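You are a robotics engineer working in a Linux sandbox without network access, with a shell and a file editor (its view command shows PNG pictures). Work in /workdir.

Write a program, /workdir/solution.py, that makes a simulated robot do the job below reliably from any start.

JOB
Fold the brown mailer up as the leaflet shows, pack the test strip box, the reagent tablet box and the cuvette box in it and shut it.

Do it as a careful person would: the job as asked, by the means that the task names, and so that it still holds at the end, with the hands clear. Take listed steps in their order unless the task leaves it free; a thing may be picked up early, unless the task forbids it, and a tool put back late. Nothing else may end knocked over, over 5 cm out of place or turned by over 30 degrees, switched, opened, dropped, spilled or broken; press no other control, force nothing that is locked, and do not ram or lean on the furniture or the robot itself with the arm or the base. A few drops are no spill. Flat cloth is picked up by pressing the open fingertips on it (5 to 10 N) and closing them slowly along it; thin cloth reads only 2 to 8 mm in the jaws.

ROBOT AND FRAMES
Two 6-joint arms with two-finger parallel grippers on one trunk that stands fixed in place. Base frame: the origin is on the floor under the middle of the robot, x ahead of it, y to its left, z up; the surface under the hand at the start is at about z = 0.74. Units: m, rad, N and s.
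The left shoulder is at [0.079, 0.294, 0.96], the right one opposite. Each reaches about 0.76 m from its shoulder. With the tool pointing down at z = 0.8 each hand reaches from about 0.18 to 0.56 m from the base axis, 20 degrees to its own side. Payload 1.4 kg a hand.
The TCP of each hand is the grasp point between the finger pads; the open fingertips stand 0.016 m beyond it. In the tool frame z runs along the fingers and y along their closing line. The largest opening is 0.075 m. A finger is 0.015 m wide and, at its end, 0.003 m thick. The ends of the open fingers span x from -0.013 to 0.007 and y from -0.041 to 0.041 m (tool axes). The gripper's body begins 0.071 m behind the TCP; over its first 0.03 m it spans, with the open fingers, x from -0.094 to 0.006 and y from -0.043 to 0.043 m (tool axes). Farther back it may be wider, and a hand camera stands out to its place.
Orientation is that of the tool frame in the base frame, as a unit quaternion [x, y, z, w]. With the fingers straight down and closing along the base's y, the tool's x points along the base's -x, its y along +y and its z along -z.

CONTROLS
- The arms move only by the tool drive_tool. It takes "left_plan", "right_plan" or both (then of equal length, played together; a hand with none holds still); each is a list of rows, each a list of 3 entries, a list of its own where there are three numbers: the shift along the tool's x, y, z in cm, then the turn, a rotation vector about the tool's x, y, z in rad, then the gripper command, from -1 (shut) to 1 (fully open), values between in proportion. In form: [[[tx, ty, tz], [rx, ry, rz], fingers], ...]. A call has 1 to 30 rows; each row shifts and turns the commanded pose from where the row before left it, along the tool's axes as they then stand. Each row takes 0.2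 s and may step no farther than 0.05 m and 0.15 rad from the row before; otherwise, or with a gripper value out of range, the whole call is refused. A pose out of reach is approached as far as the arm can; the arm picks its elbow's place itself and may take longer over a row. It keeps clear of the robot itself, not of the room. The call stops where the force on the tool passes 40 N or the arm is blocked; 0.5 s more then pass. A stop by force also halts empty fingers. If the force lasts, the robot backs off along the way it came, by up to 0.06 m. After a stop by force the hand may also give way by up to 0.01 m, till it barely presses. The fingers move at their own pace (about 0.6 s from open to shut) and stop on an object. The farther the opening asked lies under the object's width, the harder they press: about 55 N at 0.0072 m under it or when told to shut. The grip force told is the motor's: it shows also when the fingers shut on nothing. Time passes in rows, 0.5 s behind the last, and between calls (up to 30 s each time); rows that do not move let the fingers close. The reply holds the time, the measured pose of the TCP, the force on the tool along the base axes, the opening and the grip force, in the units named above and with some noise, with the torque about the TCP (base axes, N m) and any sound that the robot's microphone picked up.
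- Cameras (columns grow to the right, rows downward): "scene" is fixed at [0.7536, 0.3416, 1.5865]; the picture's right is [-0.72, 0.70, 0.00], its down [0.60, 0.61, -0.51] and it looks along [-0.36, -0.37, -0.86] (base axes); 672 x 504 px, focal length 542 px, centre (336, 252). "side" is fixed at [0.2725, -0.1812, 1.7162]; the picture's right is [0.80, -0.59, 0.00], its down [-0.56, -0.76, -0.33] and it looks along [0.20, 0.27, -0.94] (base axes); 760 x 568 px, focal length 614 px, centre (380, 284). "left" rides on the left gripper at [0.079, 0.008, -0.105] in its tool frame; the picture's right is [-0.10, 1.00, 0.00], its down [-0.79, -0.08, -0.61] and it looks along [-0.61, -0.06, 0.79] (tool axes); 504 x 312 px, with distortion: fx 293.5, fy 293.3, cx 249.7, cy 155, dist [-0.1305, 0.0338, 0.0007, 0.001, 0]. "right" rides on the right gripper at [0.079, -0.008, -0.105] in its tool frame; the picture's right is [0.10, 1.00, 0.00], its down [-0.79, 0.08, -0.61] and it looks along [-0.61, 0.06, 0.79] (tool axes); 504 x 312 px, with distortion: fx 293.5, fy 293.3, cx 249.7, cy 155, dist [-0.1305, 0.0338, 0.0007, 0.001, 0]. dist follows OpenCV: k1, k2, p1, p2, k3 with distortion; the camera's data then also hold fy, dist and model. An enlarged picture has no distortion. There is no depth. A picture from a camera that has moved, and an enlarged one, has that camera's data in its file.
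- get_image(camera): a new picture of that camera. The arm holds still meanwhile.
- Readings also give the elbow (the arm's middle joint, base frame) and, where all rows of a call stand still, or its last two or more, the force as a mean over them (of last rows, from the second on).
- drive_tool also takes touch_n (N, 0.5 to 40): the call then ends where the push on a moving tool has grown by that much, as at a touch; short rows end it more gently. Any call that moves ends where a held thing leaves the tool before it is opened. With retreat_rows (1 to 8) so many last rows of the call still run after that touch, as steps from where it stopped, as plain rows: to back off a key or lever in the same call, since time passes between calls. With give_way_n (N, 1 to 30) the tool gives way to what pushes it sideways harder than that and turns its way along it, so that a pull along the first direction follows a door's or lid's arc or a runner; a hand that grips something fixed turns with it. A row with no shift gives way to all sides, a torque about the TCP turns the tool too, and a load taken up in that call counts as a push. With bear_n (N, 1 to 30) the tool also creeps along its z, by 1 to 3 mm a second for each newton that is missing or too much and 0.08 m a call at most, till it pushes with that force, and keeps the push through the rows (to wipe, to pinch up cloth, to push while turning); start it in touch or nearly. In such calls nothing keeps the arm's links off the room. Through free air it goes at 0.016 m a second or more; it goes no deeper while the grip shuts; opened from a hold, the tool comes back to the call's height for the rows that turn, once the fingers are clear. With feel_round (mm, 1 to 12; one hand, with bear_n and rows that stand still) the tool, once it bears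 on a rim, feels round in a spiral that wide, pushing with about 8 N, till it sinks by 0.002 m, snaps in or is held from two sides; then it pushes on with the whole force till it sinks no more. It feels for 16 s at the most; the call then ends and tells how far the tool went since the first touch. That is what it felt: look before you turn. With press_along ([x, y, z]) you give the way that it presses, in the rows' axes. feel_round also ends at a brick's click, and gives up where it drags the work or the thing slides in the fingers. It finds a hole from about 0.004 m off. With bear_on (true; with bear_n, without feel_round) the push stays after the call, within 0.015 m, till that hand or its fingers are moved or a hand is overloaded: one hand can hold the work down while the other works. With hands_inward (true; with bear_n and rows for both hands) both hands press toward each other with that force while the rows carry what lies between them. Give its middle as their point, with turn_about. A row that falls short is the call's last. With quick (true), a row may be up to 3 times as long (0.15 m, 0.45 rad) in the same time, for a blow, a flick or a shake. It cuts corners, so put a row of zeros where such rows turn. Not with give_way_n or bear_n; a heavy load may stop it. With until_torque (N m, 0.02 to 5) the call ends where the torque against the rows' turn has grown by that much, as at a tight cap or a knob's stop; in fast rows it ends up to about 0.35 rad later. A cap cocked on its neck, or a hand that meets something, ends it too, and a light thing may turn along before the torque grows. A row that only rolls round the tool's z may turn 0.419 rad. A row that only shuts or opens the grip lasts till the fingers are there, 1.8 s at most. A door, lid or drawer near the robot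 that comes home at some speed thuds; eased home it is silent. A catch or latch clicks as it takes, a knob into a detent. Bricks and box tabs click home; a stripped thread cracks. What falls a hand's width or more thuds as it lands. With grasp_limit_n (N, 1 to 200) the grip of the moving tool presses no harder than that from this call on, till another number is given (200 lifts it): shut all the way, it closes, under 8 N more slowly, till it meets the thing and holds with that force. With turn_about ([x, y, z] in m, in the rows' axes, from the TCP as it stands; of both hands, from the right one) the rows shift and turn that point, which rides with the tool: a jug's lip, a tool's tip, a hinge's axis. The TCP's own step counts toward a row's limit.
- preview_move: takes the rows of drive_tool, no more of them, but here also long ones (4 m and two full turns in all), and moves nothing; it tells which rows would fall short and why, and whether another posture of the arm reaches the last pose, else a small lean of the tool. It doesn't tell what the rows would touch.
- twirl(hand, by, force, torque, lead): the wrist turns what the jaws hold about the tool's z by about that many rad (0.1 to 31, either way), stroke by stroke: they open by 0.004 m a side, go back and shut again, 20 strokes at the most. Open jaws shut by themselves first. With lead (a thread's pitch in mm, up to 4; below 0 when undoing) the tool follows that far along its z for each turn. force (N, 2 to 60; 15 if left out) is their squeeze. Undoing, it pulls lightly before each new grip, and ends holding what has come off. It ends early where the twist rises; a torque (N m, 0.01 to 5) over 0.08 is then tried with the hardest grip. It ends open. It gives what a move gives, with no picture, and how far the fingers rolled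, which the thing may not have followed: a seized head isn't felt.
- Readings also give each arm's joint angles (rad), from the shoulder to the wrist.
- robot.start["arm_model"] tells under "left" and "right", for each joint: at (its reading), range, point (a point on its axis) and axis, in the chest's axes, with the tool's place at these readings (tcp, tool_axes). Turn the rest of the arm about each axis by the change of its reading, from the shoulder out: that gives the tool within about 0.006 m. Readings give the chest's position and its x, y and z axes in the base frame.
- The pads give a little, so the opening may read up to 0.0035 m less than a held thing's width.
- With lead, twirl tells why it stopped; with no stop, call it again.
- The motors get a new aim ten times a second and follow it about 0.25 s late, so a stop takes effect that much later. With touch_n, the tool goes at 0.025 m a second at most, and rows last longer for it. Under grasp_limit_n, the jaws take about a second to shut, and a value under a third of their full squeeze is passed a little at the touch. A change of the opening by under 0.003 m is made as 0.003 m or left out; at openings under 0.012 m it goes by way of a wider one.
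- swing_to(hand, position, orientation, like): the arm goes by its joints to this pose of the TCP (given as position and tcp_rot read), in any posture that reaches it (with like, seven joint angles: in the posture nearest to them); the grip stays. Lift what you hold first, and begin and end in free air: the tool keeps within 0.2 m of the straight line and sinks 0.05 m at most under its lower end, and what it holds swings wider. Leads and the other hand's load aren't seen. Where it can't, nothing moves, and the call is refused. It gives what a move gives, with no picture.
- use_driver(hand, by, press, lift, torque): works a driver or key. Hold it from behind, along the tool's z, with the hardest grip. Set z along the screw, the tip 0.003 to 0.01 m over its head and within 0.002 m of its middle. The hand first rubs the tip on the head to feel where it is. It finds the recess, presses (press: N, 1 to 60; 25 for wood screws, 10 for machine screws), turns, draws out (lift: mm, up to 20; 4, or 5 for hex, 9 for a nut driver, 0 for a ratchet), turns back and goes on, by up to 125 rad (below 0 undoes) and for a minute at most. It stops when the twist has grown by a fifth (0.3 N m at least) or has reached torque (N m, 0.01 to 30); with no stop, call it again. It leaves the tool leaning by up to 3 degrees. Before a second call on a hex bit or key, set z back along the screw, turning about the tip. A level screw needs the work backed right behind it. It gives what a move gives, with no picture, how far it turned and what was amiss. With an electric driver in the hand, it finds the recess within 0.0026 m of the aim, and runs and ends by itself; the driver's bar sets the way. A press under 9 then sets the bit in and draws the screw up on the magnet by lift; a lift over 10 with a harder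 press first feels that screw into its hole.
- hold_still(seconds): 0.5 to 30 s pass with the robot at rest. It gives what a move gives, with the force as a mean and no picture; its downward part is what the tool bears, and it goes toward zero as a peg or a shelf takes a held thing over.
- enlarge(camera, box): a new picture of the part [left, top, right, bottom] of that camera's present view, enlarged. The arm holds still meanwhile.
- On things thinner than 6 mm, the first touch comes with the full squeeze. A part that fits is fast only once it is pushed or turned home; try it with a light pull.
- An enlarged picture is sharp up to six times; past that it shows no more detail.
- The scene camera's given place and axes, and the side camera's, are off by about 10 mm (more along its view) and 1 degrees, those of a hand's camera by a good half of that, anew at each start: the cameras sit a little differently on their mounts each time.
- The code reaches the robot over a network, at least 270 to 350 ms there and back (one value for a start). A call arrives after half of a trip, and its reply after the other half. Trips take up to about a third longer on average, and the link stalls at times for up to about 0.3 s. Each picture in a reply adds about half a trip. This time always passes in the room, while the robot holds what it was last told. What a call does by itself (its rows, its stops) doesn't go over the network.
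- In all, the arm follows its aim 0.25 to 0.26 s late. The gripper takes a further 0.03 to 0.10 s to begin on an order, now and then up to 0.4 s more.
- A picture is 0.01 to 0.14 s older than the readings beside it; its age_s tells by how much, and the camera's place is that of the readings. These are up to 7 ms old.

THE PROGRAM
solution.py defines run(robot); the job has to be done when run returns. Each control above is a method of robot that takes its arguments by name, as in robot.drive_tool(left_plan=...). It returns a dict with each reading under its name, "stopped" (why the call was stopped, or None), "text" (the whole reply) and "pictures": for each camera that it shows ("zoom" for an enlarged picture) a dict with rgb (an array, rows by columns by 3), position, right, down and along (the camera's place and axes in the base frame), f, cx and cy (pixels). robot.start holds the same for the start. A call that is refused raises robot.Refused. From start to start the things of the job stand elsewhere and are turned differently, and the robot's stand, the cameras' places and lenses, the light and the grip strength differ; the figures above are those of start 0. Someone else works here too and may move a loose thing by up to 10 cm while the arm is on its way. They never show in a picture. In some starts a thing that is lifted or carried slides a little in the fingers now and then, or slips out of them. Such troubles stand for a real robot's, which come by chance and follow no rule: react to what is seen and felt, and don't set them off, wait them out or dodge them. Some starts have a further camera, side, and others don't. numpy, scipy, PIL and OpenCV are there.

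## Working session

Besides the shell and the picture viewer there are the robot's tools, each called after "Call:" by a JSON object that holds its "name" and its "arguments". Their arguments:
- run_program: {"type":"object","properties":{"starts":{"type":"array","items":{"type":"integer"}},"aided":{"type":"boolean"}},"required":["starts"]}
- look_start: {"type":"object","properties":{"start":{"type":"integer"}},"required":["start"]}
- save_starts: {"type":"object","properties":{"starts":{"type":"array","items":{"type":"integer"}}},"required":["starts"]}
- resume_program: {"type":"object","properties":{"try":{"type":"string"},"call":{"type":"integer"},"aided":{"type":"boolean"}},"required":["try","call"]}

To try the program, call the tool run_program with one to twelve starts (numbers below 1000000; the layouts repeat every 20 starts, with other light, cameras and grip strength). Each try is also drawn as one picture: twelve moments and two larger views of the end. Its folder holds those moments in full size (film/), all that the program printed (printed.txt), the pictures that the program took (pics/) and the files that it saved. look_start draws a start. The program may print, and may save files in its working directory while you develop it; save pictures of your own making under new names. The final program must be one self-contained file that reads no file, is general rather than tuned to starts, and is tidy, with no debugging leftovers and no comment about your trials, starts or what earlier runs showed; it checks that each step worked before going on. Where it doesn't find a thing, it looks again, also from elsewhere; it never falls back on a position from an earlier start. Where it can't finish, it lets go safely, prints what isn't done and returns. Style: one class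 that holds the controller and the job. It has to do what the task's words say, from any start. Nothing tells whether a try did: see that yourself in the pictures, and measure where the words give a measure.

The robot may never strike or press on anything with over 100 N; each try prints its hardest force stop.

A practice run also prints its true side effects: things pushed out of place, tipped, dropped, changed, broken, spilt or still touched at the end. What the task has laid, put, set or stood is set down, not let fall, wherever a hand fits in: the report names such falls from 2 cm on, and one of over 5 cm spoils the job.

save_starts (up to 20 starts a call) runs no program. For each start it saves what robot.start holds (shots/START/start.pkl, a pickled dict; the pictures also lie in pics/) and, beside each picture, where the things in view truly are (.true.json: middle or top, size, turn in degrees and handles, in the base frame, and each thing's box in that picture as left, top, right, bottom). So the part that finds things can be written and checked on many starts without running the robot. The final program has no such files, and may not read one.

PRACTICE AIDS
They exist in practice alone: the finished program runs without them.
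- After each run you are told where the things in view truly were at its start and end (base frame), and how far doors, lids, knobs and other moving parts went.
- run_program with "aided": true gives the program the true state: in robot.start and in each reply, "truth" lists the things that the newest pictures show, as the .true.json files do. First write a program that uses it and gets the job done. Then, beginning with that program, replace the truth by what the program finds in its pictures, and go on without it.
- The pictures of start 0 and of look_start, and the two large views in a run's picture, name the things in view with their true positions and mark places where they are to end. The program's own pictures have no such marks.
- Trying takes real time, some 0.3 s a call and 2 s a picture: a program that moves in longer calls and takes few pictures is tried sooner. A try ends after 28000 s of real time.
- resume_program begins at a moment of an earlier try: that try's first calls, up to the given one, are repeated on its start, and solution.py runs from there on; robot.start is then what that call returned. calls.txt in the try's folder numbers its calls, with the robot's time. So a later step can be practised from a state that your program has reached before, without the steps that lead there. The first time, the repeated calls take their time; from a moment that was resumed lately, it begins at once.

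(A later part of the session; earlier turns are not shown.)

```bash
cd /workdir; cat p1_geom.py p2_vision.py
```

```text
"""Folds a roll-end mailer from its flat blank, packs three small boxes in it and shuts it.

Lengths are in mm and angles in degrees. The mailer's own frame has its origin on the table under
the middle of the floor panel, u toward the lid, v to the left and z up.
"""
import cv2
import numpy as np
from scipy.optimize import least_squares
from scipy.spatial.transform import Rotation

HANDS = ('left', 'right')
SIDE = {'left': 1, 'right': -1}
TABLE = 740.0
CARD = 3.0
TIP = 16.0
OPEN = 75.0
JOINTS = [0, 1, 3, 4, 5, 6]
U, V, Z = np.eye(3)

# An arm's errors: joint offsets, turn and shift of its mount, turn and shift of its camera (rad, mm).
USUAL_ERRORS = np.r_[0, 0.018, 0, 0, 0, 0, 0, -0.0165, 0, 0, 0, -2.5, np.zeros(6)]
ERROR_SPREAD = np.r_[0.015, 0.008, 0.006, 0.06, 0.06, 0.05, 0.006, 0.006, 0.004, 18, 12, 3, [0.008] * 3, [4] * 3]
WRIST_SAG = (7e-5, 6e-5)  # rad per mm that the hand's weight hangs off the two wrist joints
JOINT_STIFFNESS = np.array([300, 400, 250, 17, 15, 11]) * 1000.0  # N mm per rad
FINGER_ENDS = np.array([[5.1, 39.8, 15.5], [5.1, -39.8, 15.5]])  # as the hand's camera sees them


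def blank_panels():
    """Name -> (parent, point on the crease, crease axis, outline) for every panel of the blank."""
    def both(half):
        return half + [(u, -v) for u, v in half[::-1]]

    panels = {
        'floor': (None, None, None, both([(-54, 98), (54, 98)])),
        'front': ('floor', (-54, 0), V, both([(-54, 95), (-114.5, 95)])),
        'back': ('floor', (54, 0), -V, both([(54, 95), (115, 95)])),
        'lid': ('back', (115, 0), -V, both([(115, 87), (220, 87)])),
        'flap': ('lid', (220, 0), -V, both([(220, 82), (253, 82), (263, 79), (271, 71), (273.7, 61)]))}
    ear = [(57, 95), (57.3, 140.5), (61, 144), (97.5, 144), (112.5, 120), (112.5, 95)]
    for hand, k in SIDE.items():
        for name, parent, crease, outline in (
                ('front ear', 'front', 95, [(-u, v) for u, v in ear]),
                ('back ear', 'back', 95, ear),
                ('outer', 'floor', 98.3, [(-55, 98.3), (-55, 159.4), (55, 159.4), (55, 98.3)]),
                ('top', hand + ' outer', 159.4, [(-51.5, 159.4), (-51.5, 166), (51.5, 166), (51.5, 159.4)]),
                ('inner', hand + ' top', 166, [(-51.5, 166), (-47.7, 224.5), (47.7, 224.5), (51.5, 166)]),
                ('front tab', hand + ' inner', 224.5, [(-38.5, 224.5), (-36.5, 228), (-20.5, 228), (-18, 224.5)]),
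                ('back tab', hand + ' inner', 224.5, [(38.5, 224.5), (36.5, 228), (20.5, 228), (18, 224.5)]),
                ('wing', 'lid', 87, [(117.5, 87), (121, 102), (129, 114), (143, 127), (162, 138.5),
                                     (195, 138.5), (212, 87)])):
            panels[f'{hand} {name}'] = (parent, (0, k * crease), k * U, [(u, k * v) for u, v in outline])
    return panels


PANELS = blank_panels()


def turn(vector):
    """The rotation matrix of a rotation vector in rad."""
    return cv2.Rodrigues(np.asarray(vector, float))[0]


def turn_vector(matrix):
    return Rotation.from_matrix(matrix).as_rotvec()


def about(axis, degrees):
    return turn(np.asarray(axis, float) * np.radians(degrees))


def cos_sin(degrees):
    return np.cos(np.radians(degrees)), np.sin(np.radians(degrees))


def attitude(heading, lean_u=0, lean_v=0):
    """A tool orientation: the fingers flare toward heading, and the wrist leans toward u and v."""
    return about(V, lean_u) @ about(U, -lean_v) @ about(Z, heading) @ np.diag([-1.0, 1.0, -1.0])


def frame_of(place):
    """Rotation and origin of a thing that lies on the table at (x, y, yaw)."""
    return about(Z, place[2]), np.array([place[0], place[1], TABLE])


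def panel_frames(folds):
    """Rotation and shift of each panel in the mailer's frame, given the angles of the creases."""
    frames = {}
    for name, (parent, point, axis, _) in PANELS.items():
        rot, shift = frames.get(parent, (np.eye(3), np.zeros(3)))
        if parent and folds.get(name):
            bend, pivot = about(axis, folds[name]), np.array([*point, CARD / 2])
            rot, shift = rot @ bend, shift + rot @ (pivot - bend @ pivot)
        frames[name] = rot, shift
    return frames


def chain(arm, joints):
    """TCP, tool axes, joint points and joint axes of the nominal arm at these joint angles."""
    rot, shift, points, axes = np.eye(3), np.zeros(3), [], []
    for point, axis, angle in zip(arm['points'], arm['axes'], joints - arm['at']):
        points.append(rot @ point + shift)
        axes.append(rot @ axis)
        step = turn(axis * angle)
        rot, shift = rot @ step, shift + rot @ (point - step @ point)
    return rot @ arm['tcp'] + shift, rot @ arm['tool'], np.array(points), np.array(axes)


def true_chain(arm, joints, errors):
    """Like chain, with the arm's errors: six joint offsets, then the turn and shift of its mount."""
    tcp, tool, points, axes = chain(arm, joints)
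    hand = tcp + tool @ [-35, 0, -85]
    sag = np.zeros(6)
    for j in (3, 4):
        sag[j] = WRIST_SAG[j - 3] * np.cross(hand - points[j], -Z) @ axes[j]
    tcp, tool, points, axes = chain(arm, joints + errors[:6] + sag)
    rot, foot = turn(errors[6:9]), arm['points'][0]
    shift = foot - rot @ foot + errors[9:12]
    return rot @ tcp + shift, rot @ tool, points @ rot.T + shift, axes @ rot.T


def solve_joints(forward, tcp, tool, joints):
    """The joint angles near the given ones at which forward() gives this pose, and the miss in mm."""
    for _ in range(40):
        at, rot, points, axes = forward(joints)
        miss = np.r_[tcp - at, 200 * turn_vector(tool @ rot.T)]
        if np.linalg.norm(miss) < 0.02:
            break
        slope = np.r_[np.cross(axes, at - points).T, 200 * axes.T]
        step = np.linalg.solve(slope.T @ slope + 10 * np.eye(6), slope.T @ miss)
        joints = joints + step * min(1, 0.4 / np.abs(step).max())
    return joints, np.linalg.norm(miss)


def nominal_arm(model, chest):
    axes = np.array(model['axis'])[JOINTS]
    return {'at': np.array(model['at'])[JOINTS], 'range': np.array(model['range'])[JOINTS],
            'axes': axes / np.linalg.norm(axes, axis=1, keepdims=True),
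            'points': (np.array(model['point'])[JOINTS] + chest) * 1000,
            'tcp': (np.array(model['tcp']) + chest) * 1000,
            'tool': Rotation.from_matrix(np.array(model['tool_axes']).T).as_matrix()}


def rim_samples(spacing=4.0):
    """For each panel, points along the top and bottom of its outline and the outline's direction."""
    samples = {}
    for name, panel in PANELS.items():
        corners = np.array(panel[3], float)
        points, ways = [], []
        for a, b in zip(corners, np.roll(corners, -1, 0)):
            length = np.linalg.norm(b - a)
            count = max(1, round(length / spacing))
            for k in range(count):
                for z in (0, CARD):
                    points.append([*(a + (b - a) * (k + 0.5) / count), z])
                    ways.append([*((b - a) / length), 0])
        solid = np.array([[*corner, z] for corner in corners for z in (0, CARD)])
        samples[name] = np.array(points), np.array(ways), solid
    return samples


RIMS = rim_samples()


def to_pixels(view, points):
    """Pixels of points that are given in the camera's own axes."""
    xy = points[:, :2] / np.maximum(points[:, 2:], 1e-3)
    if view.get('dist') is not None:
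        k1, k2, p1, p2 = view['dist'][:4]
        r2 = np.minimum((xy ** 2).sum(1, keepdims=True), 1.6)
        x, y = xy[:, :1], xy[:, 1:]
        xy = xy * (1 + k1 * r2 + k2 * r2 * r2) + np.c_[2 * p1 * x * y + p2 * (r2 + 2 * x * x),
                                                       p1 * (r2 + 2 * y * y) + 2 * p2 * x * y]
    return xy * [view['f'], view.get('fy', view['f'])] + [view['cx'], view['cy']]


def project(view, points):
    return to_pixels(view, (np.atleast_2d(points) - view['eye']) @ view['rot'].T)


def nudged(view, change):
    """The view with its camera turned about a point in front of it, and shifted."""
    rot = turn(change[:3]) @ view['rot']
    pivot = view['eye'] + view['depth'] * view['rot'][2]
    return {**view, 'rot': rot, 'eye': pivot - rot.T @ (view['depth'] * Z + change[3:])}


def sample(image, pixels):
    pixels = pixels.astype(np.float32)
    return cv2.remap(image, pixels[..., 0], pixels[..., 1], cv2.INTER_LINEAR, borderMode=cv2.BORDER_CONSTANT)


def own_fingers(rgb):
    """Where a hand camera's picture shows the dark gripper it rides on."""
    light = cv2.GaussianBlur(rgb.max(2).astype(np.float32), (0, 0), 1)
    dark = (light < 0.22 * np.percentile(light, 85)).astype(np.uint8)
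    dark[:100] = 0
    dark[-3:] = 1
    labels = cv2.connectedComponents(dark)[1]
    return cv2.dilate((labels == labels[-1, 0]).astype(np.uint8), np.ones((7, 7))) > 0


def brownness(rgb):
    """1 on brown card, -1 on the blue table and about 0 on grey things, in light and in shadow."""
    smooth = cv2.GaussianBlur(rgb.astype(np.float32), (0, 0), 0.7)
    red, blue, light = smooth[..., 0], smooth[..., 2], smooth.mean(2)
    hue = (red - blue) / (red + blue + 12)
    lit = light > 0.8 * np.percentile(light, 60)
    card, table = hue[lit & (hue > 0.08)], hue[lit & (hue < -0.08)]
    high = np.median(card) if len(card) > 200 else 0.22
    low = np.median(table) if len(table) > 200 else -0.22
    return np.clip((hue - (high + low) / 2) / (0.3 * (high - low)), -1, 1).astype(np.float32)


def placed_frames(place, folds):
    rot, origin = frame_of(place)
    return {name: (rot @ r, rot @ t + origin) for name, (r, t) in panel_frames(folds).items()}


def silhouette(view, frames):
    """The mailer's outline in a view: panel numbers, points in their panels, pixels, outward normals."""
    height, width = view['rgb'].shape[:2]
    mask = np.zeros((height * 4, width * 4), np.uint8)
    parts = []
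    for number, (name, (points, ways, solid)) in enumerate(RIMS.items()):
        rot = view['rot'] @ frames[name][0]
        shift = view['rot'] @ (frames[name][1] - view['eye'])
        seen = points @ rot.T + shift
        hull = np.r_[seen, solid @ rot.T + shift]
        hull = hull[hull[:, 2] > 15]
        if len(hull) > 2:
            corners = np.clip((to_pixels(view, hull) + 0.5) * 4, -2e4, 2e4).astype(np.int32)
            cv2.fillConvexPoly(mask, cv2.convexHull(corners), 1)
        parts.append((np.full(len(points), number), points, seen, seen + 0.5 * ways @ rot.T))
    numbers, points, seen, ahead = map(np.concatenate, zip(*parts))
    pixels = to_pixels(view, seen)
    along = to_pixels(view, ahead) - pixels
    normals = along[:, ::-1] * [1, -1] / (np.linalg.norm(along, axis=1, keepdims=True) + 1e-9)

    def covered(distance):
        return sample(mask, ((pixels + normals * distance + 0.5) * 4 - 0.5)[None])[0] > 0

    normals[covered(2) & ~covered(-2)] *= -1
    keep = (seen[:, 2] > 20) & (pixels > 5).all(1) & (pixels < [width - 6, height - 6]).all(1)
    keep &= ~covered(0.7) & ~covered(3) & ~covered(5) & covered(-2) & covered(-5)
    return numbers[keep], points[keep], pixels[keep], normals[keep]


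def card_edges(brown, pixels, normals, reach):
    """How far along each normal the card gives way to the table, and where it clearly does."""
    steps = np.arange(-reach - 4, reach + 4.1, 0.5)
    profile = sample(brown, pixels[:, None] + normals[:, None] * steps[None, :, None])
    sums = np.cumsum(np.pad(profile, ((0, 0), (1, 0))), 1)
    at, rows = np.arange(8, len(steps) - 8), np.arange(len(pixels))
    inside, outside = (sums[:, at] - sums[:, at - 8]) / 8, (sums[:, at + 1] - sums[:, at + 9]) / 8
    score = np.where((inside > 0.35) & (outside > 0.35), inside + outside - 0.3 * (steps[at] / reach) ** 2, -9)
    best = score.argmax(1)
    near = profile[rows[:, None], at[best][:, None] + np.arange(-3, 4)]
    return steps[at[best]] + 0.25 * near.sum(1), score[rows, best] > 0.8


def fit_mailer(views, place, folds, place_doubt, fold_doubts=None, camera_doubt=(0.2, 0.7), reach=30):
    """Moves the mailer, its creases and the cameras, each within its doubt, till the outline fits."""
    names = list(fold_doubts or {})
    doubt = np.r_[place_doubt, [fold_doubts[name] for name in names],
                  np.tile(np.repeat([np.radians(camera_doubt[0]), camera_doubt[1]], 3), len(views))]
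    first = 3 + len(names)

    def state(z):
        x = z * doubt
        bent = {**folds, **{name: folds.get(name, 0) + x[3 + k] for k, name in enumerate(names)}}
        return place + x[:3], bent, [nudged(view, x[first + 6 * k:][:6]) for k, view in enumerate(views)]

    def misses(z):
        where, bent, cameras = state(z)
        rots, shifts = map(np.array, zip(*placed_frames(where, bent).values()))
        return np.concatenate([
            ((project(camera, np.einsum('nij,nj->ni', rots[numbers], points) + shifts[numbers]) - found)
             * normals).sum(1) for camera, (numbers, points, found, normals) in zip(cameras, matches)])

    z = np.zeros(len(doubt))
    for span in [s for s in (48, 36, 24, 16, 10, 6) if s <= reach * 1.2] + [4, 3, 3]:
        where, bent, cameras = state(z)
        frames, matches, expected = placed_frames(where, bent), [], []
        for camera in cameras:
            numbers, points, pixels, normals = silhouette(camera, frames)
            if len(pixels):
                offset, clear = card_edges(camera['brown'], pixels, normals, span)
                expected.append(numbers[~sample(camera['hidden'], pixels[None])[0].astype(bool)])
            else:
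                offset, clear = np.zeros(0), np.zeros(0, bool)
            matches.append((numbers[clear], points[clear], (pixels + normals * offset[:, None])[clear],
                            normals[clear]))
        if sum(len(match[0]) for match in matches) < 12:
            return None
        miss = misses(z)
        slope = np.stack([(misses(z + 1e-3 * e) - miss) / 1e-3 for e in np.eye(len(z))], 1)
        for k in range(5):
            scale = max(span / (3 + 1.5 * k), 0.7)
            weight = 0.25 / (scale ** 2 + miss ** 2)
            information = slope.T @ (slope * weight[:, None]) + np.eye(len(z))
            step = -np.linalg.solve(information, slope.T @ (weight * miss) + z)
            z, miss = z + step, miss + slope @ step
    where, bent, cameras = state(z)
    good = np.concatenate([match[0] for match in matches])[np.abs(miss) < 1.5]
    return {'place': where, 'folds': bent, 'views': cameras,
            'spread': np.linalg.inv(information) * np.outer(doubt, doubt),
            'found': dict(zip(PANELS, np.bincount(good, minlength=len(PANELS)))),
            'expected': dict(zip(PANELS, np.bincount(np.concatenate(expected), minlength=len(PANELS)))),
            'count': len(good)}


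def fingertip_pixel(light, guess):
    """The end of the dark finger that points up near this pixel."""
    col, row = np.round(guess).astype(int)
    window = cv2.resize(light[row - 30:row + 30, col - 28:col + 28], None, fx=4, fy=4,
                        interpolation=cv2.INTER_CUBIC)
    dark = window < (np.percentile(window, 5) + np.median(window[:100])) / 2
    _, labels, stats, _ = cv2.connectedComponentsWithStats(dark.astype(np.uint8))
    finger = labels == 1 + stats[1:, cv2.CC_STAT_AREA].argmax()
    top = min(np.argmax(finger.sum(1) >= 8), len(finger) - 13)
    return np.array([(np.flatnonzero(finger[top + 12]).mean() + 0.5) / 4 + col - 28.5, top / 4 + row - 30.5])
```

```bash
cd /workdir; cat p3_ctrl.py p4_job.py dev.py; cat build.sh log.sh show.sh
```

```text
class Trouble(Exception):
    """A step of the job could not be done."""


class MailerPacker:
    """The controller of both arms, and the job."""

    def __init__(self, robot):
        self.robot = robot
        self.reading = robot.start
        chest = np.array(robot.start['chest position'])
        self.arms = {hand: nominal_arm(robot.start['arm_model'][hand], chest) for hand in HANDS}
        self.errors = {hand: USUAL_ERRORS.copy() for hand in HANDS}
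        self.aim = {hand: self.read_pose(hand) for hand in HANDS}
        self.opening = {hand: self.gap(hand) for hand in HANDS}
        self.place = None
        self.folds = {}

    # ---- Where the hands are

    def read_pose(self, hand):
        return (np.array(self.reading[hand + '_position']) * 1000,
                Rotation.from_quat(self.reading[hand + '_tcp_rot']).as_matrix())

    def gap(self, hand):
        return self.reading[hand + '_finger_gap'] * 1000

    def joints(self, hand):
        coarse = np.array(self.reading[hand + '_joint angles'])[JOINTS]
        return solve_joints(lambda q: chain(self.arms[hand], q), *self.read_pose(hand), coarse)[0]

    def pose(self, hand, place=None):
        """Where the middle between the fingertips truly is, and the attitude, in the mailer's frame."""
        tcp, tool = true_chain(self.arms[hand], self.joints(hand), self.errors[hand])[:2]
        rot, origin = frame_of(self.place if place is None else place)
        return rot.T @ (tcp + TIP * tool[:, 2] - origin), rot.T @ tool

    def force(self, hand):
        return frame_of(self.place)[0].T @ self.reading[hand + '_wrist_force']

    # ---- Moving

    def command_for(self, hand, tip, tool, push, joints, place):
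        """The pose to command, and its joints, so that the fingertips stand at tip and exert push."""
        arm, errors = self.arms[hand], self.errors[hand]
        rot, origin = frame_of(place)
        tip, tool = rot @ tip + origin, rot @ tool
        joints = solve_joints(lambda q: true_chain(arm, q, errors), tip - TIP * tool[:, 2], tool, joints)[0]
        points, axes = true_chain(arm, joints, errors)[2:]
        give = (np.cross(axes, tip - points) @ (rot @ push[:3]) + axes @ (rot @ push[3:])) / JOINT_STIFFNESS
        return chain(arm, joints + give)[:2], joints

    def move(self, left=None, right=None, step=45, spin=8, place=None, **options):
        """Drives each hand through its stations, both in step with each other; tells if all went.

        A station is (tip, attitude[, opening[, push]]). step and spin limit a row, in mm and degrees.
        """
        place = self.place if place is None else place
        ways = {hand: [] if way is None else way if isinstance(way, list) else [way]
                for hand, way in zip(HANDS, (left, right))}
        joints = {hand: self.joints(hand) for hand in HANDS}
        rows, trail = {hand: [] for hand in HANDS}, {hand: [self.aim[hand]] for hand in HANDS}
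        for k in range(max(map(len, ways.values()))):
            ends = dict(self.aim)
            for hand in HANDS:
                if k < len(ways[hand]):
                    tip, tool, opening, push = (*ways[hand][k], None, None)[:4]
                    push = np.r_[[] if push is None else push, np.zeros(6)][:6]
                    ends[hand], joints[hand] = self.command_for(hand, np.array(tip, float), tool, push,
                                                                joints[hand], place)
                    self.opening[hand] = self.opening[hand] if opening is None else opening
            shifts = {h: ends[h][0] + TIP * ends[h][1][:, 2] - self.aim[h][0] - TIP * self.aim[h][1][:, 2]
                      for h in HANDS}
            turns = {h: turn_vector(self.aim[h][1].T @ ends[h][1]) for h in HANDS}
            count = int(np.ceil(max(0.5, *(np.linalg.norm(shifts[h]) / step for h in HANDS),
                                    *(np.degrees(np.linalg.norm(turns[h])) / spin for h in HANDS))))
            for hand in HANDS:
                for _ in range(count):
                    tcp, tool = self.aim[hand]
                    turned = tool @ turn(turns[hand] / count)
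                    shift = shifts[hand] / count + TIP * (tool[:, 2] - turned[:, 2])
                    rows[hand].append([(tool.T @ shift / 10).tolist(), (turns[hand] / count).tolist(),
                                       float(np.clip(2 * self.opening[hand] / OPEN - 1, -1, 1))])
                    self.aim[hand] = tcp + shift, turned
                    trail[hand].append(self.aim[hand])
        for k in range(0, len(rows['left']), 30):
            self.reading = self.robot.drive_tool(left_plan=rows['left'][k:k + 30],
                                                 right_plan=rows['right'][k:k + 30], **options)
            if self.reading['stopped'] or 'out of reach' in self.reading['text']:
                for hand in HANDS:
                    if ways[hand] or 'touch_n' not in options:
                        self.aim[hand] = self.read_pose(hand)
                return False
        return True

    # ---- Seeing

    def view_of(self, name, picture):
        """A picture with its camera's true pose and the maps that the fits use."""
        view = {key: picture[key] for key in ('rgb', 'f', 'fy', 'cx', 'cy', 'dist') if key in picture}
        view['rot'] = Rotation.from_matrix([picture['right'], picture['down'], picture['along']]).as_matrix()
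        view['eye'] = np.array(picture['position']) * 1000
        view['brown'] = brownness(view['rgb'])
        view['hidden'] = np.zeros(view['brown'].shape, np.uint8)
        view['depth'] = 900.0
        if name in HANDS:
            tcp, tool = self.read_pose(name)
            view.update(depth=145.0, joints=self.joints(name), gap=self.gap(name),
                        mount=(view['rot'] @ tool, tool.T @ (view['eye'] - tcp)))
            view['rot'], view['eye'] = self.hand_camera(name, view, self.errors[name])
            view['hidden'] = own_fingers(view['rgb']).astype(np.uint8)
            view['brown'][view['hidden'] > 0] = 0
        return view

    def hand_camera(self, hand, view, errors):
        tcp, tool = true_chain(self.arms[hand], view['joints'], errors)[:2]
        return view['mount'][0] @ turn(-errors[12:15]) @ tool.T, tcp + tool @ (view['mount'][1] + errors[15:])

    def look(self, name):
        reply = self.robot.get_image(camera=name)
        self.reading = {**self.reading, **reply}
        return self.view_of(name, reply['pictures'][name])

    def solve_errors(self, shots):
        """Finds both arms' errors and the blank's place from hand pictures fitted to the flat blank."""
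        start = self.place.copy()
        ends = {}
        for hand in HANDS:
            views = [view for name, view, _ in shots if name == hand]
            light = np.percentile([view['rgb'].max(2) for view in views], 70, axis=0).astype(np.float32)
            rot, eye = views[0]['mount']
            ends[hand] = views[0], [fingertip_pixel(light, guess)
                                    for guess in to_pixels(views[0], (FINGER_ENDS - eye) @ rot.T)]

        def state(z):
            return ({hand: USUAL_ERRORS + ERROR_SPREAD * z[18 * k:][:18] for k, hand in enumerate(HANDS)},
                    start + z[36:] * [30, 30, 5])

        def misses(z):
            errors, place = state(z)
            (old_rot, old_origin), (new_rot, new_origin) = frame_of(start), frame_of(place)
            back = old_rot @ new_rot.T
            out = [z]
            for hand, view, weight in shots:
                rot, eye = self.hand_camera(hand, view, errors[hand])
                rot, eye = rot @ back.T, back @ (eye - new_origin) + old_origin
                out.append(weight @ np.r_[turn_vector(view['rot'] @ rot.T),
                                          view['rot'] @ (eye + view['depth'] * rot[2] - view['eye'])
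                                          - view['depth'] * Z])
            for hand, (view, pixels) in ends.items():
                rot, eye = view['mount'][0] @ turn(-errors[hand][12:15]), view['mount'][1] + errors[hand][15:]
                out.append(2 * (to_pixels(view, (FINGER_ENDS - eye) @ rot.T) - pixels).ravel())
            return np.concatenate(out)

        result = least_squares(misses, np.zeros(39), loss='soft_l1', f_scale=2, max_nfev=15)
        self.errors, self.place = state(result.x)
        return result.cost / len(shots)

    def calibrate(self):
        """Looks at the flat blank from several postures to learn where the hands truly are."""
        postures = [(-40, 130, 160, 0, 0, 0), (0, 170, 70, 0, 0, 25), (110, 130, 60, 0, -20, 15),
                    (30, 170, 80, -90, 0, 0), (0, 125, 100, 45, 0, 10), (-50, 125, 70, -20, -12, 0)]
        level = np.array([np.clip(self.place[0], 330, 380), self.place[1], 0])
        shots = []
        for u, v, z, heading, lean_u, lean_v in postures:
            self.move(**{hand: [([u, k * v, z], attitude(k * heading, lean_u, k * lean_v), OPEN)] * 2
                         for hand, k in SIDE.items()}, place=level)
            for hand in HANDS:
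                fit = fit_mailer([self.look(hand)], self.place, {}, [1e-3] * 3, camera_doubt=(4.5, 15), reach=36)
                if fit and fit['count'] > 70:
                    spread = 2 * fit['spread'][3:, 3:] + np.diag([np.radians(0.1) ** 2] * 3 + [0.16] * 3)
                    shots.append((hand, fit['views'][0], np.linalg.cholesky(np.linalg.inv(spread)).T))
        return self.solve_errors(shots), len(shots)

    # ---- The folds

    def drag(self, goal, press=10):
        """Slides the mailer to goal under both hands' fingertips."""
        start, ways = self.place.copy(), {}
        count = int(max(np.linalg.norm((goal - start)[:2]) / 10, abs(goal[2] - start[2]) / 4)) + 1
        for hand, k in SIDE.items():
            def at(place, z):
                return about(Z, place[2]) @ [0, k * 84, z] + [place[0], place[1], 0]
            tool = about(Z, (start[2] + goal[2]) / 2) @ attitude(0, 0, k * 15)
            pull = at(goal, 0) - at(start, 0)
            push = press * (0.3 * pull / (np.linalg.norm(pull) + 1) - Z)
            ways[hand] = ([(at(start, z), tool, 0) for z in (50, 8, 3)] + [(at(start, 2), tool, 0, -press * Z)]
                          + [(at(start + (goal - start) * f, 2), tool, 0, push) for f in np.linspace(0, 1, count + 1)]
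                          + [(at(goal, 2), tool, 0, -press * Z), (at(goal, 4), tool, 0), (at(goal, 40), tool, 0)])
        return self.move(**ways, place=np.zeros(3))

    def lever_stations(self, panel, edge, outward, heading, width, angles, press, grip=0, share=0.0):
        """Stations of a hand that has one finger on a panel's edge and the other at its crease."""
        stations = []
        for angle in angles:
            rot, shift = panel_frames({**self.folds, panel: angle})[panel]
            tool = rot @ turn(np.cross(Z, outward) * 3 / width) @ attitude(heading)
            across = tool[:, 1] * np.sign(tool[:, 1] @ rot @ outward)
            force = -press * Z
            stations.append((rot @ [*edge, 0] + shift - 1.2 * Z - across * width / 2, tool, grip,
                             np.r_[force, np.cross(across * width * (share - 0.5), force)]))
        return stations


# ======== development only
import pickle, time, os
np.set_printoptions(precision=1,suppress=True,linewidth=200)
LOG=open('log.txt','w');T0=time.time()
def print(*a): LOG.write(' '.join(map(str,a))+'\n'); LOG.flush()
NM={'front wall':'front','back wall':'back','lid':'lid','tuck flap':'flap'}
for _h in HANDS: NM.update({f'{_h} front ear':f'{_h} front ear',f'{_h} back ear':f'{_h} back ear',f'{_h} outer wall':f'{_h} outer',f'{_h} wall top':f'{_h} top',f'{_h} inner wall':f'{_h} inner',f'{_h} lid wing':f'{_h} wing'})
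def short(n): return ''.join(w[0] for w in n.split()) if ' ' in n else n
class Spy:
    def __init__(s,robot,n=0): s.r=robot; s.start=robot.start; s.Refused=robot.Refused; s.n=n; s.truth=robot.start.get('truth',[])
    def __getattr__(s,k):
        def f(**kw):
            s.n+=1; r=getattr(s.r,k)(**kw)
            if r.get('truth'): s.truth=r['truth']
            return r
        return f
class Dev(MailerPacker):
    def __init__(s,robot,ck=None):
        if ck:
            d=pickle.load(open('/workdir/runs/'+ck,'rb')); s.__dict__.update(d); s.robot=Spy(robot,d['calls']); s.reading={**s.reading,**robot.start}
        else: super().__init__(Spy(robot))
        s.last=''
    def resync(s,calls):
        s.robot.n=calls; s.aim={h:s.read_pose(h) for h in HANDS}; s.opening={h:s.gap(h) for h in HANDS}; s.sync()
    def save(s,name):
        d={k:v for k,v in s.__dict__.items() if k!='robot'}; d['calls']=s.robot.n; d['reading']={k:v for k,v in s.reading.items() if k!='pictures'}
        pickle.dump(d,open(name+'.pkl','wb')); print('== checkpoint',name,'call',s.robot.n,'t',s.reading['time'],'real %.0f'%(time.time()-T0))
    def tplace(s):
        for t in s.robot.truth:
            if t['name']=='brown mailer': return np.array([t['centre'][0]*1000,t['centre'][1]*1000,(t['yaw']+90+180)%360-180])
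    def tfolds(s): return {NM[t['name'][13:]]:t['now'] for t in s.robot.truth if 'now' in t}
    def sync(s):
        s.place=s.tplace()+s.bias; s.folds.update(s.tfolds())
    def state(s):
        o=''
        for t in s.robot.truth:
            if t['name']=='brown mailer' and s.place is not None:
                d=s.tplace()+getattr(s,'bias',0)-s.place; o+=f"M{(about(Z,-s.place[2])@[d[0],d[1],0])[:2].round()} {d[2]:.0f}deg"+(f" tilt{t['tilt']} z{t['centre'][2]*1000-741.5:.0f}" if t['tilt'] else '')+' '
        return o+' '.join(f'{short(k)}={v:.1f}' for k,v in sorted(s.tfolds().items()) if abs(v)>.7)
    def move(s,left=None,right=None,tag='',**kw):
        ok=super().move(left,right,**kw)
        if tag or not ok or 'sound' in s.reading['text']: s.log(tag,{h:(w[-1] if isinstance(w,list) else w) for h,w in zip(HANDS,(left,right)) if w is not None},kw.get('place'))
        return ok
    def log(s,tag='',hands={},place=None):
        o=f"{tag} #{s.robot.n}"
        for h in hands:
            p=s.pose(h,place)[0]; o+=f" | {h[0]} {p}"+(f" e{p-hands[h][0]}" if isinstance(hands,dict) else '')+f" F{s.force(h).round()} g{s.gap(h):.1f}"
        ex=[l for l in s.reading['text'].split('\n') if not (l.startswith(('left_','right_','time','chest','stops so')) or 'joints allow' in l)]
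        st=s.state(); print(o,*[e[:130] for e in ex],'\n      '+st if st!=s.last else ''); s.last=st
    def zoom(s,cam='scene',P=(0,0,30),size=300):
        c=s.cams[cam]; rot,o=frame_of(s.place); p=o+rot@P; q=project(c,p)[0]; w=size*c['f']/((p-c['eye'])@c['rot'][2])/2; hh,ww=c['shape']
        s.robot.enlarge(camera=cam,box=[int(max(0,q[0]-w*4/3)),int(max(0,q[1]-w)),int(min(ww,q[0]+w*4/3)),int(min(hh,q[1]+w))])
        st=s.state()
        if st!=s.last: print('      '+st)
        s.last=st
    def boot(s):
        s.cams={}
        for n in ('scene','side'):
            v=s.view_of(n,s.robot.start['pictures'][n]); v['shape']=v['rgb'].shape[:2]; s.cams[n]={k:v[k] for k in v if k not in('rgb','brown','hidden')}
        s.place=s.tplace(); p=s.place.copy(); print('calib',s.calibrate()); s.bias=s.place-p; print('bias',s.bias)
        for h in HANDS: e=s.errors[h]; print(h,np.degrees(e[:9]),e[9:12],np.degrees(e[12:15]),e[15:])
def pad(p,R,w,d,push=None):
    y=R[:,1]*np.sign(R[:,1]@np.array(d,float)); return (np.array(p,float)-y*w/2,R,w,push)
def ab(pA,R,w,d,P,grip=None,M=(0,0,0)):
    "finger toward d has its pad tip at pA and presses down with P"
    y=R[:,1]*np.sign(R[:,1]@np.array(d,float)); F=np.array([0,0,-P])
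    return (np.array(pA,float)-y*w/2,R,w if grip is None else grip,np.r_[F,np.cross(y*w/2,F)+M])
def arc(a,r,v,off=1.5):
    return np.array([-54,v,.3])+about(V,a)@[-r,0,-off]
#!/bin/bash
cd /workdir; cat p1_geom.py p2_vision.py p3_ctrl.py p4_job.py dev.py ${1:-exp.py} > solution.py; python3 -m py_compile solution.py
#!/bin/bash
d=${1:-$(ls -d runs/* | sort -V | tail -1)}; echo $d; cat $d/log.txt; cat $d/printed.txt
#!/bin/bash
# show.sh [cols] [width] [run]: montage of the pictures the last run took
d=${3:-$(ls -d runs/* | sort -V | tail -1)}
python3 montage.py v/s.png ${1:-3} ${2:-560} $(ls $d/pics/*.png | grep -v '/000_')
echo $d
```

```bash
cd /workdir; cat geo.py t.py exp.py; ls v runs | head -80; ./log.sh
```

```text
"offline geometry: IK, hand clouds, panels. M frame mm."
import numpy as np, pickle, cv2
from scipy.spatial.transform import Rotation as Rot
from scipy.spatial import cKDTree, ConvexHull
from PIL import Image
np.set_printoptions(precision=1,suppress=True,linewidth=200)
DOWN=np.diag([-1.,1,-1])
def rz(a): return Rot.from_euler('z',a,degrees=True).as_matrix()
def ry(a): return Rot.from_euler('y',a,degrees=True).as_matrix()
def rx(a): return Rot.from_euler('x',a,degrees=True).as_matrix()
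def ori(head,lu=0,lv=0): return ry(lu)@rx(-lv)@rz(head)@DOWN
def cs(a): return np.cos(np.radians(a)),np.sin(np.radians(a))
AM=pickle.load(open('/workdir/shots/0/start.pkl','rb'))['arm_model']; CH=np.array([0,0,.96])
JI=[0,1,3,4,5,6]
def fk(h,q):
    m=AM[h]; R=np.eye(3); t=np.zeros(3); pts=[]; axs=[]
    for k,j in enumerate(JI):
        p=np.array(m['point'][j]); a=np.array(m['axis'][j]); a/=np.linalg.norm(a)
        pts.append(R@p+t+CH); axs.append(R@a)
        Q=Rot.from_rotvec(a*(q[k]-m['at'][j])).as_matrix(); t=t+R@(p-Q@p); R=R@Q
    return R@m['tcp']+t+CH,R@np.array(m['tool_axes']).T,np.array(pts),np.array(axs)
def ik(h,p,R,q=None):
    m=AM[h]; q=np.array([m['at'][j] for j in JI]) if q is None else q.copy()
    for i in range(60):
        P,Q,pts,axs=fk(h,q); e=np.r_[p-P,.2*Rot.from_matrix(R@Q.T).as_rotvec()]
        if np.linalg.norm(e)<1e-5: break
        J=np.r_[np.cross(axs,P-pts).T,.2*axs.T]; d=np.linalg.solve(J.T@J+1e-5*np.eye(6),J.T@e); q+=d*min(1,.4/np.abs(d).max())
    rg=np.array([m['range'][j] for j in JI]); mar=np.minimum(q-rg[:,0],rg[:,1]-q); mar[2]=min(mar[2],2.72-q[2] if False else mar[2])
    return q,np.linalg.norm(e),np.degrees(mar),pts
def hull(P,d=3.):
    P=np.array(P,float); out=[]
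    for s in ConvexHull(P).simplices:
        a,b,c=P[s]; n=int(max(np.linalg.norm(b-a),np.linalg.norm(c-a),np.linalg.norm(c-b))/d)+1
        i,j=np.meshgrid(range(n+1),range(n+1)); m=i+j<=n
        out.append(a+np.outer(i[m]/n,b-a)+np.outer(j[m]/n,c-a))
    o=np.concatenate(out); _,k=np.unique(np.round(o/(d*.7)),axis=0,return_index=True); return np.r_[o[k],P]
def box(x,y,z,d=5.): return hull([(a,b,c) for a in x for b in y for c in z],d)
SL=[(16,-6,3),(-9,-31,5.5),(-27,-53,12),(-42,-94,19),(-55,-94,22)]
FING=np.concatenate([hull([(x,y,z) for z,x0,t in SL[i:i+2] for x in (6,x0) for y in (0,t)],2.5) for i in range(4)]+[box((-94,6),(0,22),(-55,-71))])
def cyl(c,r,z): return hull([(c+r*np.cos(a),r*np.sin(a),k) for a in np.arange(0,6.28,.5) for k in z],6.)
BODY=np.concatenate([box((-94,6),(-43,43),(-71,-88)),box((-94,-70),(-14,14),(-88,-108)),cyl(-44,29,(-88,-150)),box((-15,80),(-8,8),(-112,-126)),box((68,100),(-20,20),(-100,-133))])
def ball(c,r,n=300):
    v=np.random.RandomState(0).randn(n,3); return c+r*v/np.linalg.norm(v,axis=1)[:,None]
def hand(tip,R,w):
    "cloud in M frame; tip = middle between the fingertips"
    L=np.r_[FING+[0,w/2,0],FING*[1,-1,1]-[0,w/2,0],BODY]
    return (L-[0,0,16])@R.T+tip
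def armcloud(h,tip,R,xc,yc=0,th=0):
    M=rz(th); o=np.array([xc,yc,.74]); q,e,mar,pts=ik(h,o+M@(np.array(tip)-16*R[:,2])/1000,M@R)
    P=(pts-o)@M*1000; c=[ball(P[4],36),ball(P[3],40),ball(2*P[5]/2+(P[5]-P[4])*0,30),ball(P[4]+(P[4]-P[5])*[0,0,0],36)]
    j=np.array(tip)+R@[-44,0,-183]; c+=[ball(j,38),ball((j+P[3])/2,38)]
    c+=[ball(P[3]+(P[2]-P[3])*t,36) for t in (.15,.3,.45,.6,.8,1)]
    return np.concatenate(c),q,e,mar
# panels: name:(parent, pivot, axis, outline)
def mir(P): return [(u,-v) for u,v in P]
def sym(P): return P+mir(P)[::-1]
PAN={'base':(None,None,None,sym([(-54,98),(54,98)])),
'F':('base',(-54,0),(0,1),sym([(-54,95),(-114.5,95)])),'B':('base',(54,0),(0,-1),sym([(54,95),(115,95)])),
'lid':('B',(115,0),(0,-1),sym([(115,87),(220,87)])),'flap':('lid',(220,0),(0,-1),sym([(220,82),(252,82),(263,79),(271,71),(274,60)]))}
for s,k in (('l',1),('r',-1)):
    f=(lambda P:P) if k>0 else mir
    PAN[s+'fe']=('F',(0,95*k),(k,0),f([(-57,95),(-57,140),(-61,144),(-98,144),(-113,120),(-113,95)]))
    PAN[s+'be']=('B',(0,95*k),(k,0),f([(57,95),(57,140),(61,144),(98,144),(113,120),(113,95)]))
    PAN[s+'o']=('base',(0,98.3*k),(k,0),f([(-55,98.3),(-55,159.4),(55,159.4),(55,98.3)]))
    PAN[s+'t']=(s+'o',(0,159.4*k),(k,0),f([(-51.5,159.4),(-51.5,166),(51.5,166),(51.5,159.4)]))
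    PAN[s+'i']=(s+'t',(0,166*k),(k,0),f([(-51.5,166),(-48,224.5),(48,224.5),(51.5,166)]))
    PAN[s+'w']=('lid',(0,87*k),(k,0),f([(117,87),(120,102),(128,114),(142,127),(162,138.5),(195,138.5),(212,87)]))
def frames(A):
    F={}
    def g(n):
        if n not in F:
            par,pv,ax,_=PAN[n]
            if par is None: F[n]=(np.eye(3),np.zeros(3))
            else:
                R,t=g(par); Q=Rot.from_rotvec(np.radians(A.get(n,0))*np.array([*ax,0.])).as_matrix(); p=np.array([*pv,1.5])
                F[n]=(R@Q,t+R@(p-Q@p))
        return F[n]
    for n in PAN: g(n)
    return F
PC={n:hull([(u,v,z) for u,v in PAN[n][3] for z in (0,3)],3.) for n in PAN}
PE={n:ConvexHull([(u,v,z) for u,v in PAN[n][3] for z in (0,3)]).equations for n in PAN}
def check(tag,A,xc=.36,left=None,right=None,lim=12,draw=None):
    F=frames(A); o=f'{tag:10s}'; cl={}
    for h,t in (('left',left),('right',right)):
        if t is None: continue
        H=hand(np.array(t[0],float),t[1],t[2]); a,q,e,mar=armcloud(h,t[0],t[1],xc); C=np.r_[H,a]; cl[h]=C
        o+=f' | {h[0]}'+(' UNREACH %.0f'%(e*1000) if e>1e-3 else '')+''.join(f' J{i+1}m={m:.0f}' for i,m in enumerate(mar) if m<12)+(f' elbow{np.degrees(q[2]):.0f}' if q[2]<.6 else '')
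        near=np.linalg.norm(C-t[0],axis=1)>t[2]/2+25
        if C[near,2].min()<lim: o+=f' table={C[near,2].min():.0f}'
        b=C[(C[:,2]>60)&(C[:,2]<170)]
        if len(b) and b[:,0].min()+xc*1000<165: o+=f' benchx={b[:,0].min()+xc*1000:.0f}'
        for n in PAN:
            R,tt=F[n]; L=(C-tt)@R; d=(L@PE[n][:,:3].T+PE[n][:,3]).max(1); k=d.argmin()
            if d[k]<lim:
                dd=cKDTree(PC[n]).query(L[d<lim])[0].min() if d[k]>1 else d[k]
                if dd<lim: o+=f' {n}={dd:.0f}'+('' if k<2*len(FING) else 'B' if k<len(H) else 'A')
    if len(cl)==2: o+=f' | hh={cKDTree(cl["left"]).query(cl["right"],distance_upper_bound=60)[0].min():.0f}'
    print(o)
    if draw is not None:
        pts=[(PC[n]@F[n][0].T+F[n][1],np.array([200,160,100])*(.7+.3*(i%3)/2)) for i,n in enumerate(PAN)]+[(c,np.array([90,90,230]) if h=='left' else np.array([90,200,90])) for h,c in cl.items()]
        P=np.concatenate([p for p,_ in pts]); K=np.concatenate([np.tile(c,(len(p),1)) for p,c in pts]); ims=[]
        for V,cy in ((np.array([[0,-1,0],[0,0,-1],[1,0,0]]),280),(np.array([[1,0,0],[0,0,-1],[0,1,0]]),280),(np.array([[0,-1,0],[-1,0,0],[0,0,-1]]),170)):
            Q=P@V.T; i=np.argsort(-Q[:,2]); im=np.full((300,440,3),255,np.uint8); sh=np.clip(1-Q[i,2]/500,.5,1.2)[:,None]
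            for dx in (0,1,2):
                for dy in (0,1,2):
                    x=(Q[i,0]+220+dx).astype(int); y=(Q[i,1]+cy+dy).astype(int); m=(x>=0)&(x<440)&(y>=0)&(y<300); im[y[m],x[m]]=np.clip(K[i][m]*sh[m],0,255)
            ims.append(im)
        draw.append(Image.fromarray(np.concatenate(ims,1)))
def fin(p,R,w,d):
    "mid tip pose such that the finger lying toward direction d has its pad tip at p"
    y=R[:,1]*np.sign(R[:,1]@np.array(d,float)); return (np.array(p,float)-y*w/2,R,w)
from geo import *
for xc in (.356,):
    RL=ori(-90,-15,0); RR=ori(0,10,0)
    check('f0',{},xc,fin([-116,30,0],RL,25,[-1,0,0]),([30,30,3],RR,75))
    check('f90',{'F':90},xc,fin([-56,30,45],RL,25,[-1,0,0]),([30,30,3],RR,75))
    RR=ori(60,10,-25)
    check('f0',{},xc,fin([-116,30,0],RL,25,[-1,0,0]),([30,30,3],RR,0))
    check('f120',{'F':120},xc,fin([-30,30,42],RL,25,[-1,0,0]),([30,30,3],RR,0))
    RR=ori(0,20,-25);RL=ori(-90,-15,15)
    check('f120',{'F':120},xc,fin([-30,30,42],RL,25,[-1,0,0]),([30,30,3],RR,0))
    RR=ori(90,25,0);RL=ori(-90,-15,0)
    check('f120',{'F':120},xc,fin([-30,30,42],RL,25,[-1,0,0]),([40,30,3],RR,0))
    check('f150',{'F':150},xc,fin([-10,30,27],RL,25,[-1,0,0]),([40,30,3],RR,0))
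def run(robot):
    c=Dev(robot,'029_start16/dragged.pkl')
    h='left'; edge=np.array([112.5,103]); kw=dict(panel='back',outward=U,heading=-90)
    for N,top in ((45,10),(35,10),(26,36)):
        c.sync(); c.folds={}
        s=c.lever_stations(edge=edge+[2,0],width=63,angles=[0],press=0,grip=63,**kw)[0]
        c.move([(s[0]+[0,0,20],)+s[1:]]*2+[(s[0]+[0,0,6],)+s[1:]],([0,-150,100],attitude(0),0),grasp_limit_n=200)
        c.move([(s[0]+[0,0,1.5],)+s[1:]]+c.lever_stations(edge=edge+[2,0],width=63,angles=[0],press=32,grip=63,share=.2,**kw),step=5,tag='press')
        c.move(c.lever_stations(edge=edge,width=57,angles=[0]*6,press=32,share=.1,**kw),grasp_limit_n=N,tag='squeeze %d'%N); print(c.reading[h+'_grasp_force'])
        for a in (5,10,15,20,28,36):
            if a>top or c.gap(h)<45: break
            c.move(c.lever_stations(edge=edge,width=56,angles=[a],press=32,**kw),spin=5,tag=str(a)); print(c.reading[h+'_grasp_force'],np.array(c.reading[h+'_wrist_torque'])*1000)
        if top<20 or c.gap(h)<45: c.move(c.lever_stations(edge=edge,width=56,angles=[0],press=0,**kw)+[(s[0]+[0,0,3],)+s[1:]]*3,spin=5)
    if c.gap(h)<45: return
    c.robot.hold_still(seconds=4); c.look(h)
    c.move(c.lever_stations(edge=edge,width=56,angles=[20],press=15,**kw),spin=5)
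    s=c.lever_stations(edge=edge+[2,0],width=62,angles=[20],press=0,grip=62,**kw)[0]
    c.move([s]*2+[(s[0]-40*s[1][:,2],)+s[1:]],grasp_limit_n=200,tag='off')
    c.save('back1')
runs:
002_start0
003_start0
004_start0
005_start0
006_start0
007_start0
008_start0
009_start0
010_start0
011_start2
012_start16
013_start16
014_start16
015_start16
016_start16
017_start16
018_start11
018_start16
018_start3
019_start16
020_start16
021_start16
022_start16
023_start16
024_start16
025_start16
026_start16
027_start16
028_start16
029_start16
030_start16

v:
cal11.pkl
cal16.pkl
cal3.pkl
caldata.pkl
g.png
leaf.png
m1.png
m2.png
mos.npy
rect.npy
rect.png
s.png
top.png
runs/030_start16
press #26 | l [ 82.7 102.1  -3.9] e[-0.3 -0.9 -4.2] F[ 2. -1. 26.] g62.4 
      M[0. 0.] 0deg 
squeeze 45 #27 | l [ 92.5 100.7  -3.6] e[ 8.4 -2.3 -3.9] F[-2. -0. 26.] g5.7 
      M[-10.  -2.] 0deg 
8.4
press #30 | l [ 81.4 101.5  -3.9] e[-1.6 -1.5 -4.2] F[-1. -1. 27.] g62.4 
      M[0. 0.] 0deg 
squeeze 35 #31 | l [ 84. 102.  -4.] e[-0.1 -1.  -4.3] F[-2. -1. 24.] g54.0 
      M[-1. -0.] -1deg lbe=1.0
30.7
5 #32 | l [ 83.2 100.5  -2.4] e[-1.2 -2.5 -5.3] F[ 3. -2. 25.] g54.0 
      M[-1. -0.] -1deg back=3.7
30.6 [270. 830.  50.]
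10 #33 | l [ 81.6 100.   -0.2] e[-2.5 -3.  -5.8] F[ 1. -1. 23.] g54.0 
      M[-1. -0.] -1deg back=8.2
29.8 [230. 860.  80.]
press #36 | l [ 83.7 103.2  -3.9] e[ 0.7  0.2 -4.2] F[-3.  2. 25.] g59.7 
      M[-3.  2.] 0deg lbe=1.9
squeeze 26 #37 | l [ 84.8 103.   -4. ] e[ 0.8 -0.  -4.3] F[-3.  0. 26.] g54.3 
      M[-0.  1.] 0deg 
25.9
5 #38 | l [ 83.6 101.7  -2.7] e[-0.9 -1.3 -5.6] F[ 2. -1. 24.] g54.0 
      M[-0.  1.] 0deg back=3.5
25.5 [260. 820.  40.]
10 #39 | l [ 82.  101.7  -0.3] e[-2.  -1.3 -5.9] F[ 3.  0. 23.] g54.0 
      M[-0.  1.] 0deg back=8.6
24.7 [ 80. 920.  40.]
15 #40 | l [ 80.6 102.    1.9] e[-2.9 -1.  -6.3] F[ 3. -0. 22.] g54.0 
      M[-0.  1.] 0deg back=13.5 lbe=-1.1
24.3 [180. 850.  20.]
20 #41 | l [ 78.7 102.5   4. ] e[-4.  -0.5 -6.7] F[ 4.  0. 22.] g54.0 
      M[-0.  1.] 0deg back=18.3 lbe=-1.6
24.2 [160. 820.   0.]
28 #42 | l [ 75.6 103.1   6.9] e[-5.4  0.1 -7.8] F[ 4. -1. 22.] g54.0 
      M[-0.  1.] 0deg back=25.9 lbe=-1.8
24.3 [100. 760. -60.]
36 #43 | l [ 72.8 103.5  10.6] e[-5.9  0.5 -7.6] F[ 6.  1. 20.] g54.3 
      M[-0.  1.] 0deg tilt1 z0 back=34.7 lbe=1.4
25.0 [250. 470. -30.]
off #47 | l [ 69.8 103.3  48.6] e[-0.2  0.3  0. ] F[ 4. -2. -2.] g62.4 
      M[-0.  1.] 0deg tilt7 z6 back=13.5 lbe=1.2
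== checkpoint back1 call 47 t 74.7 real 90
```

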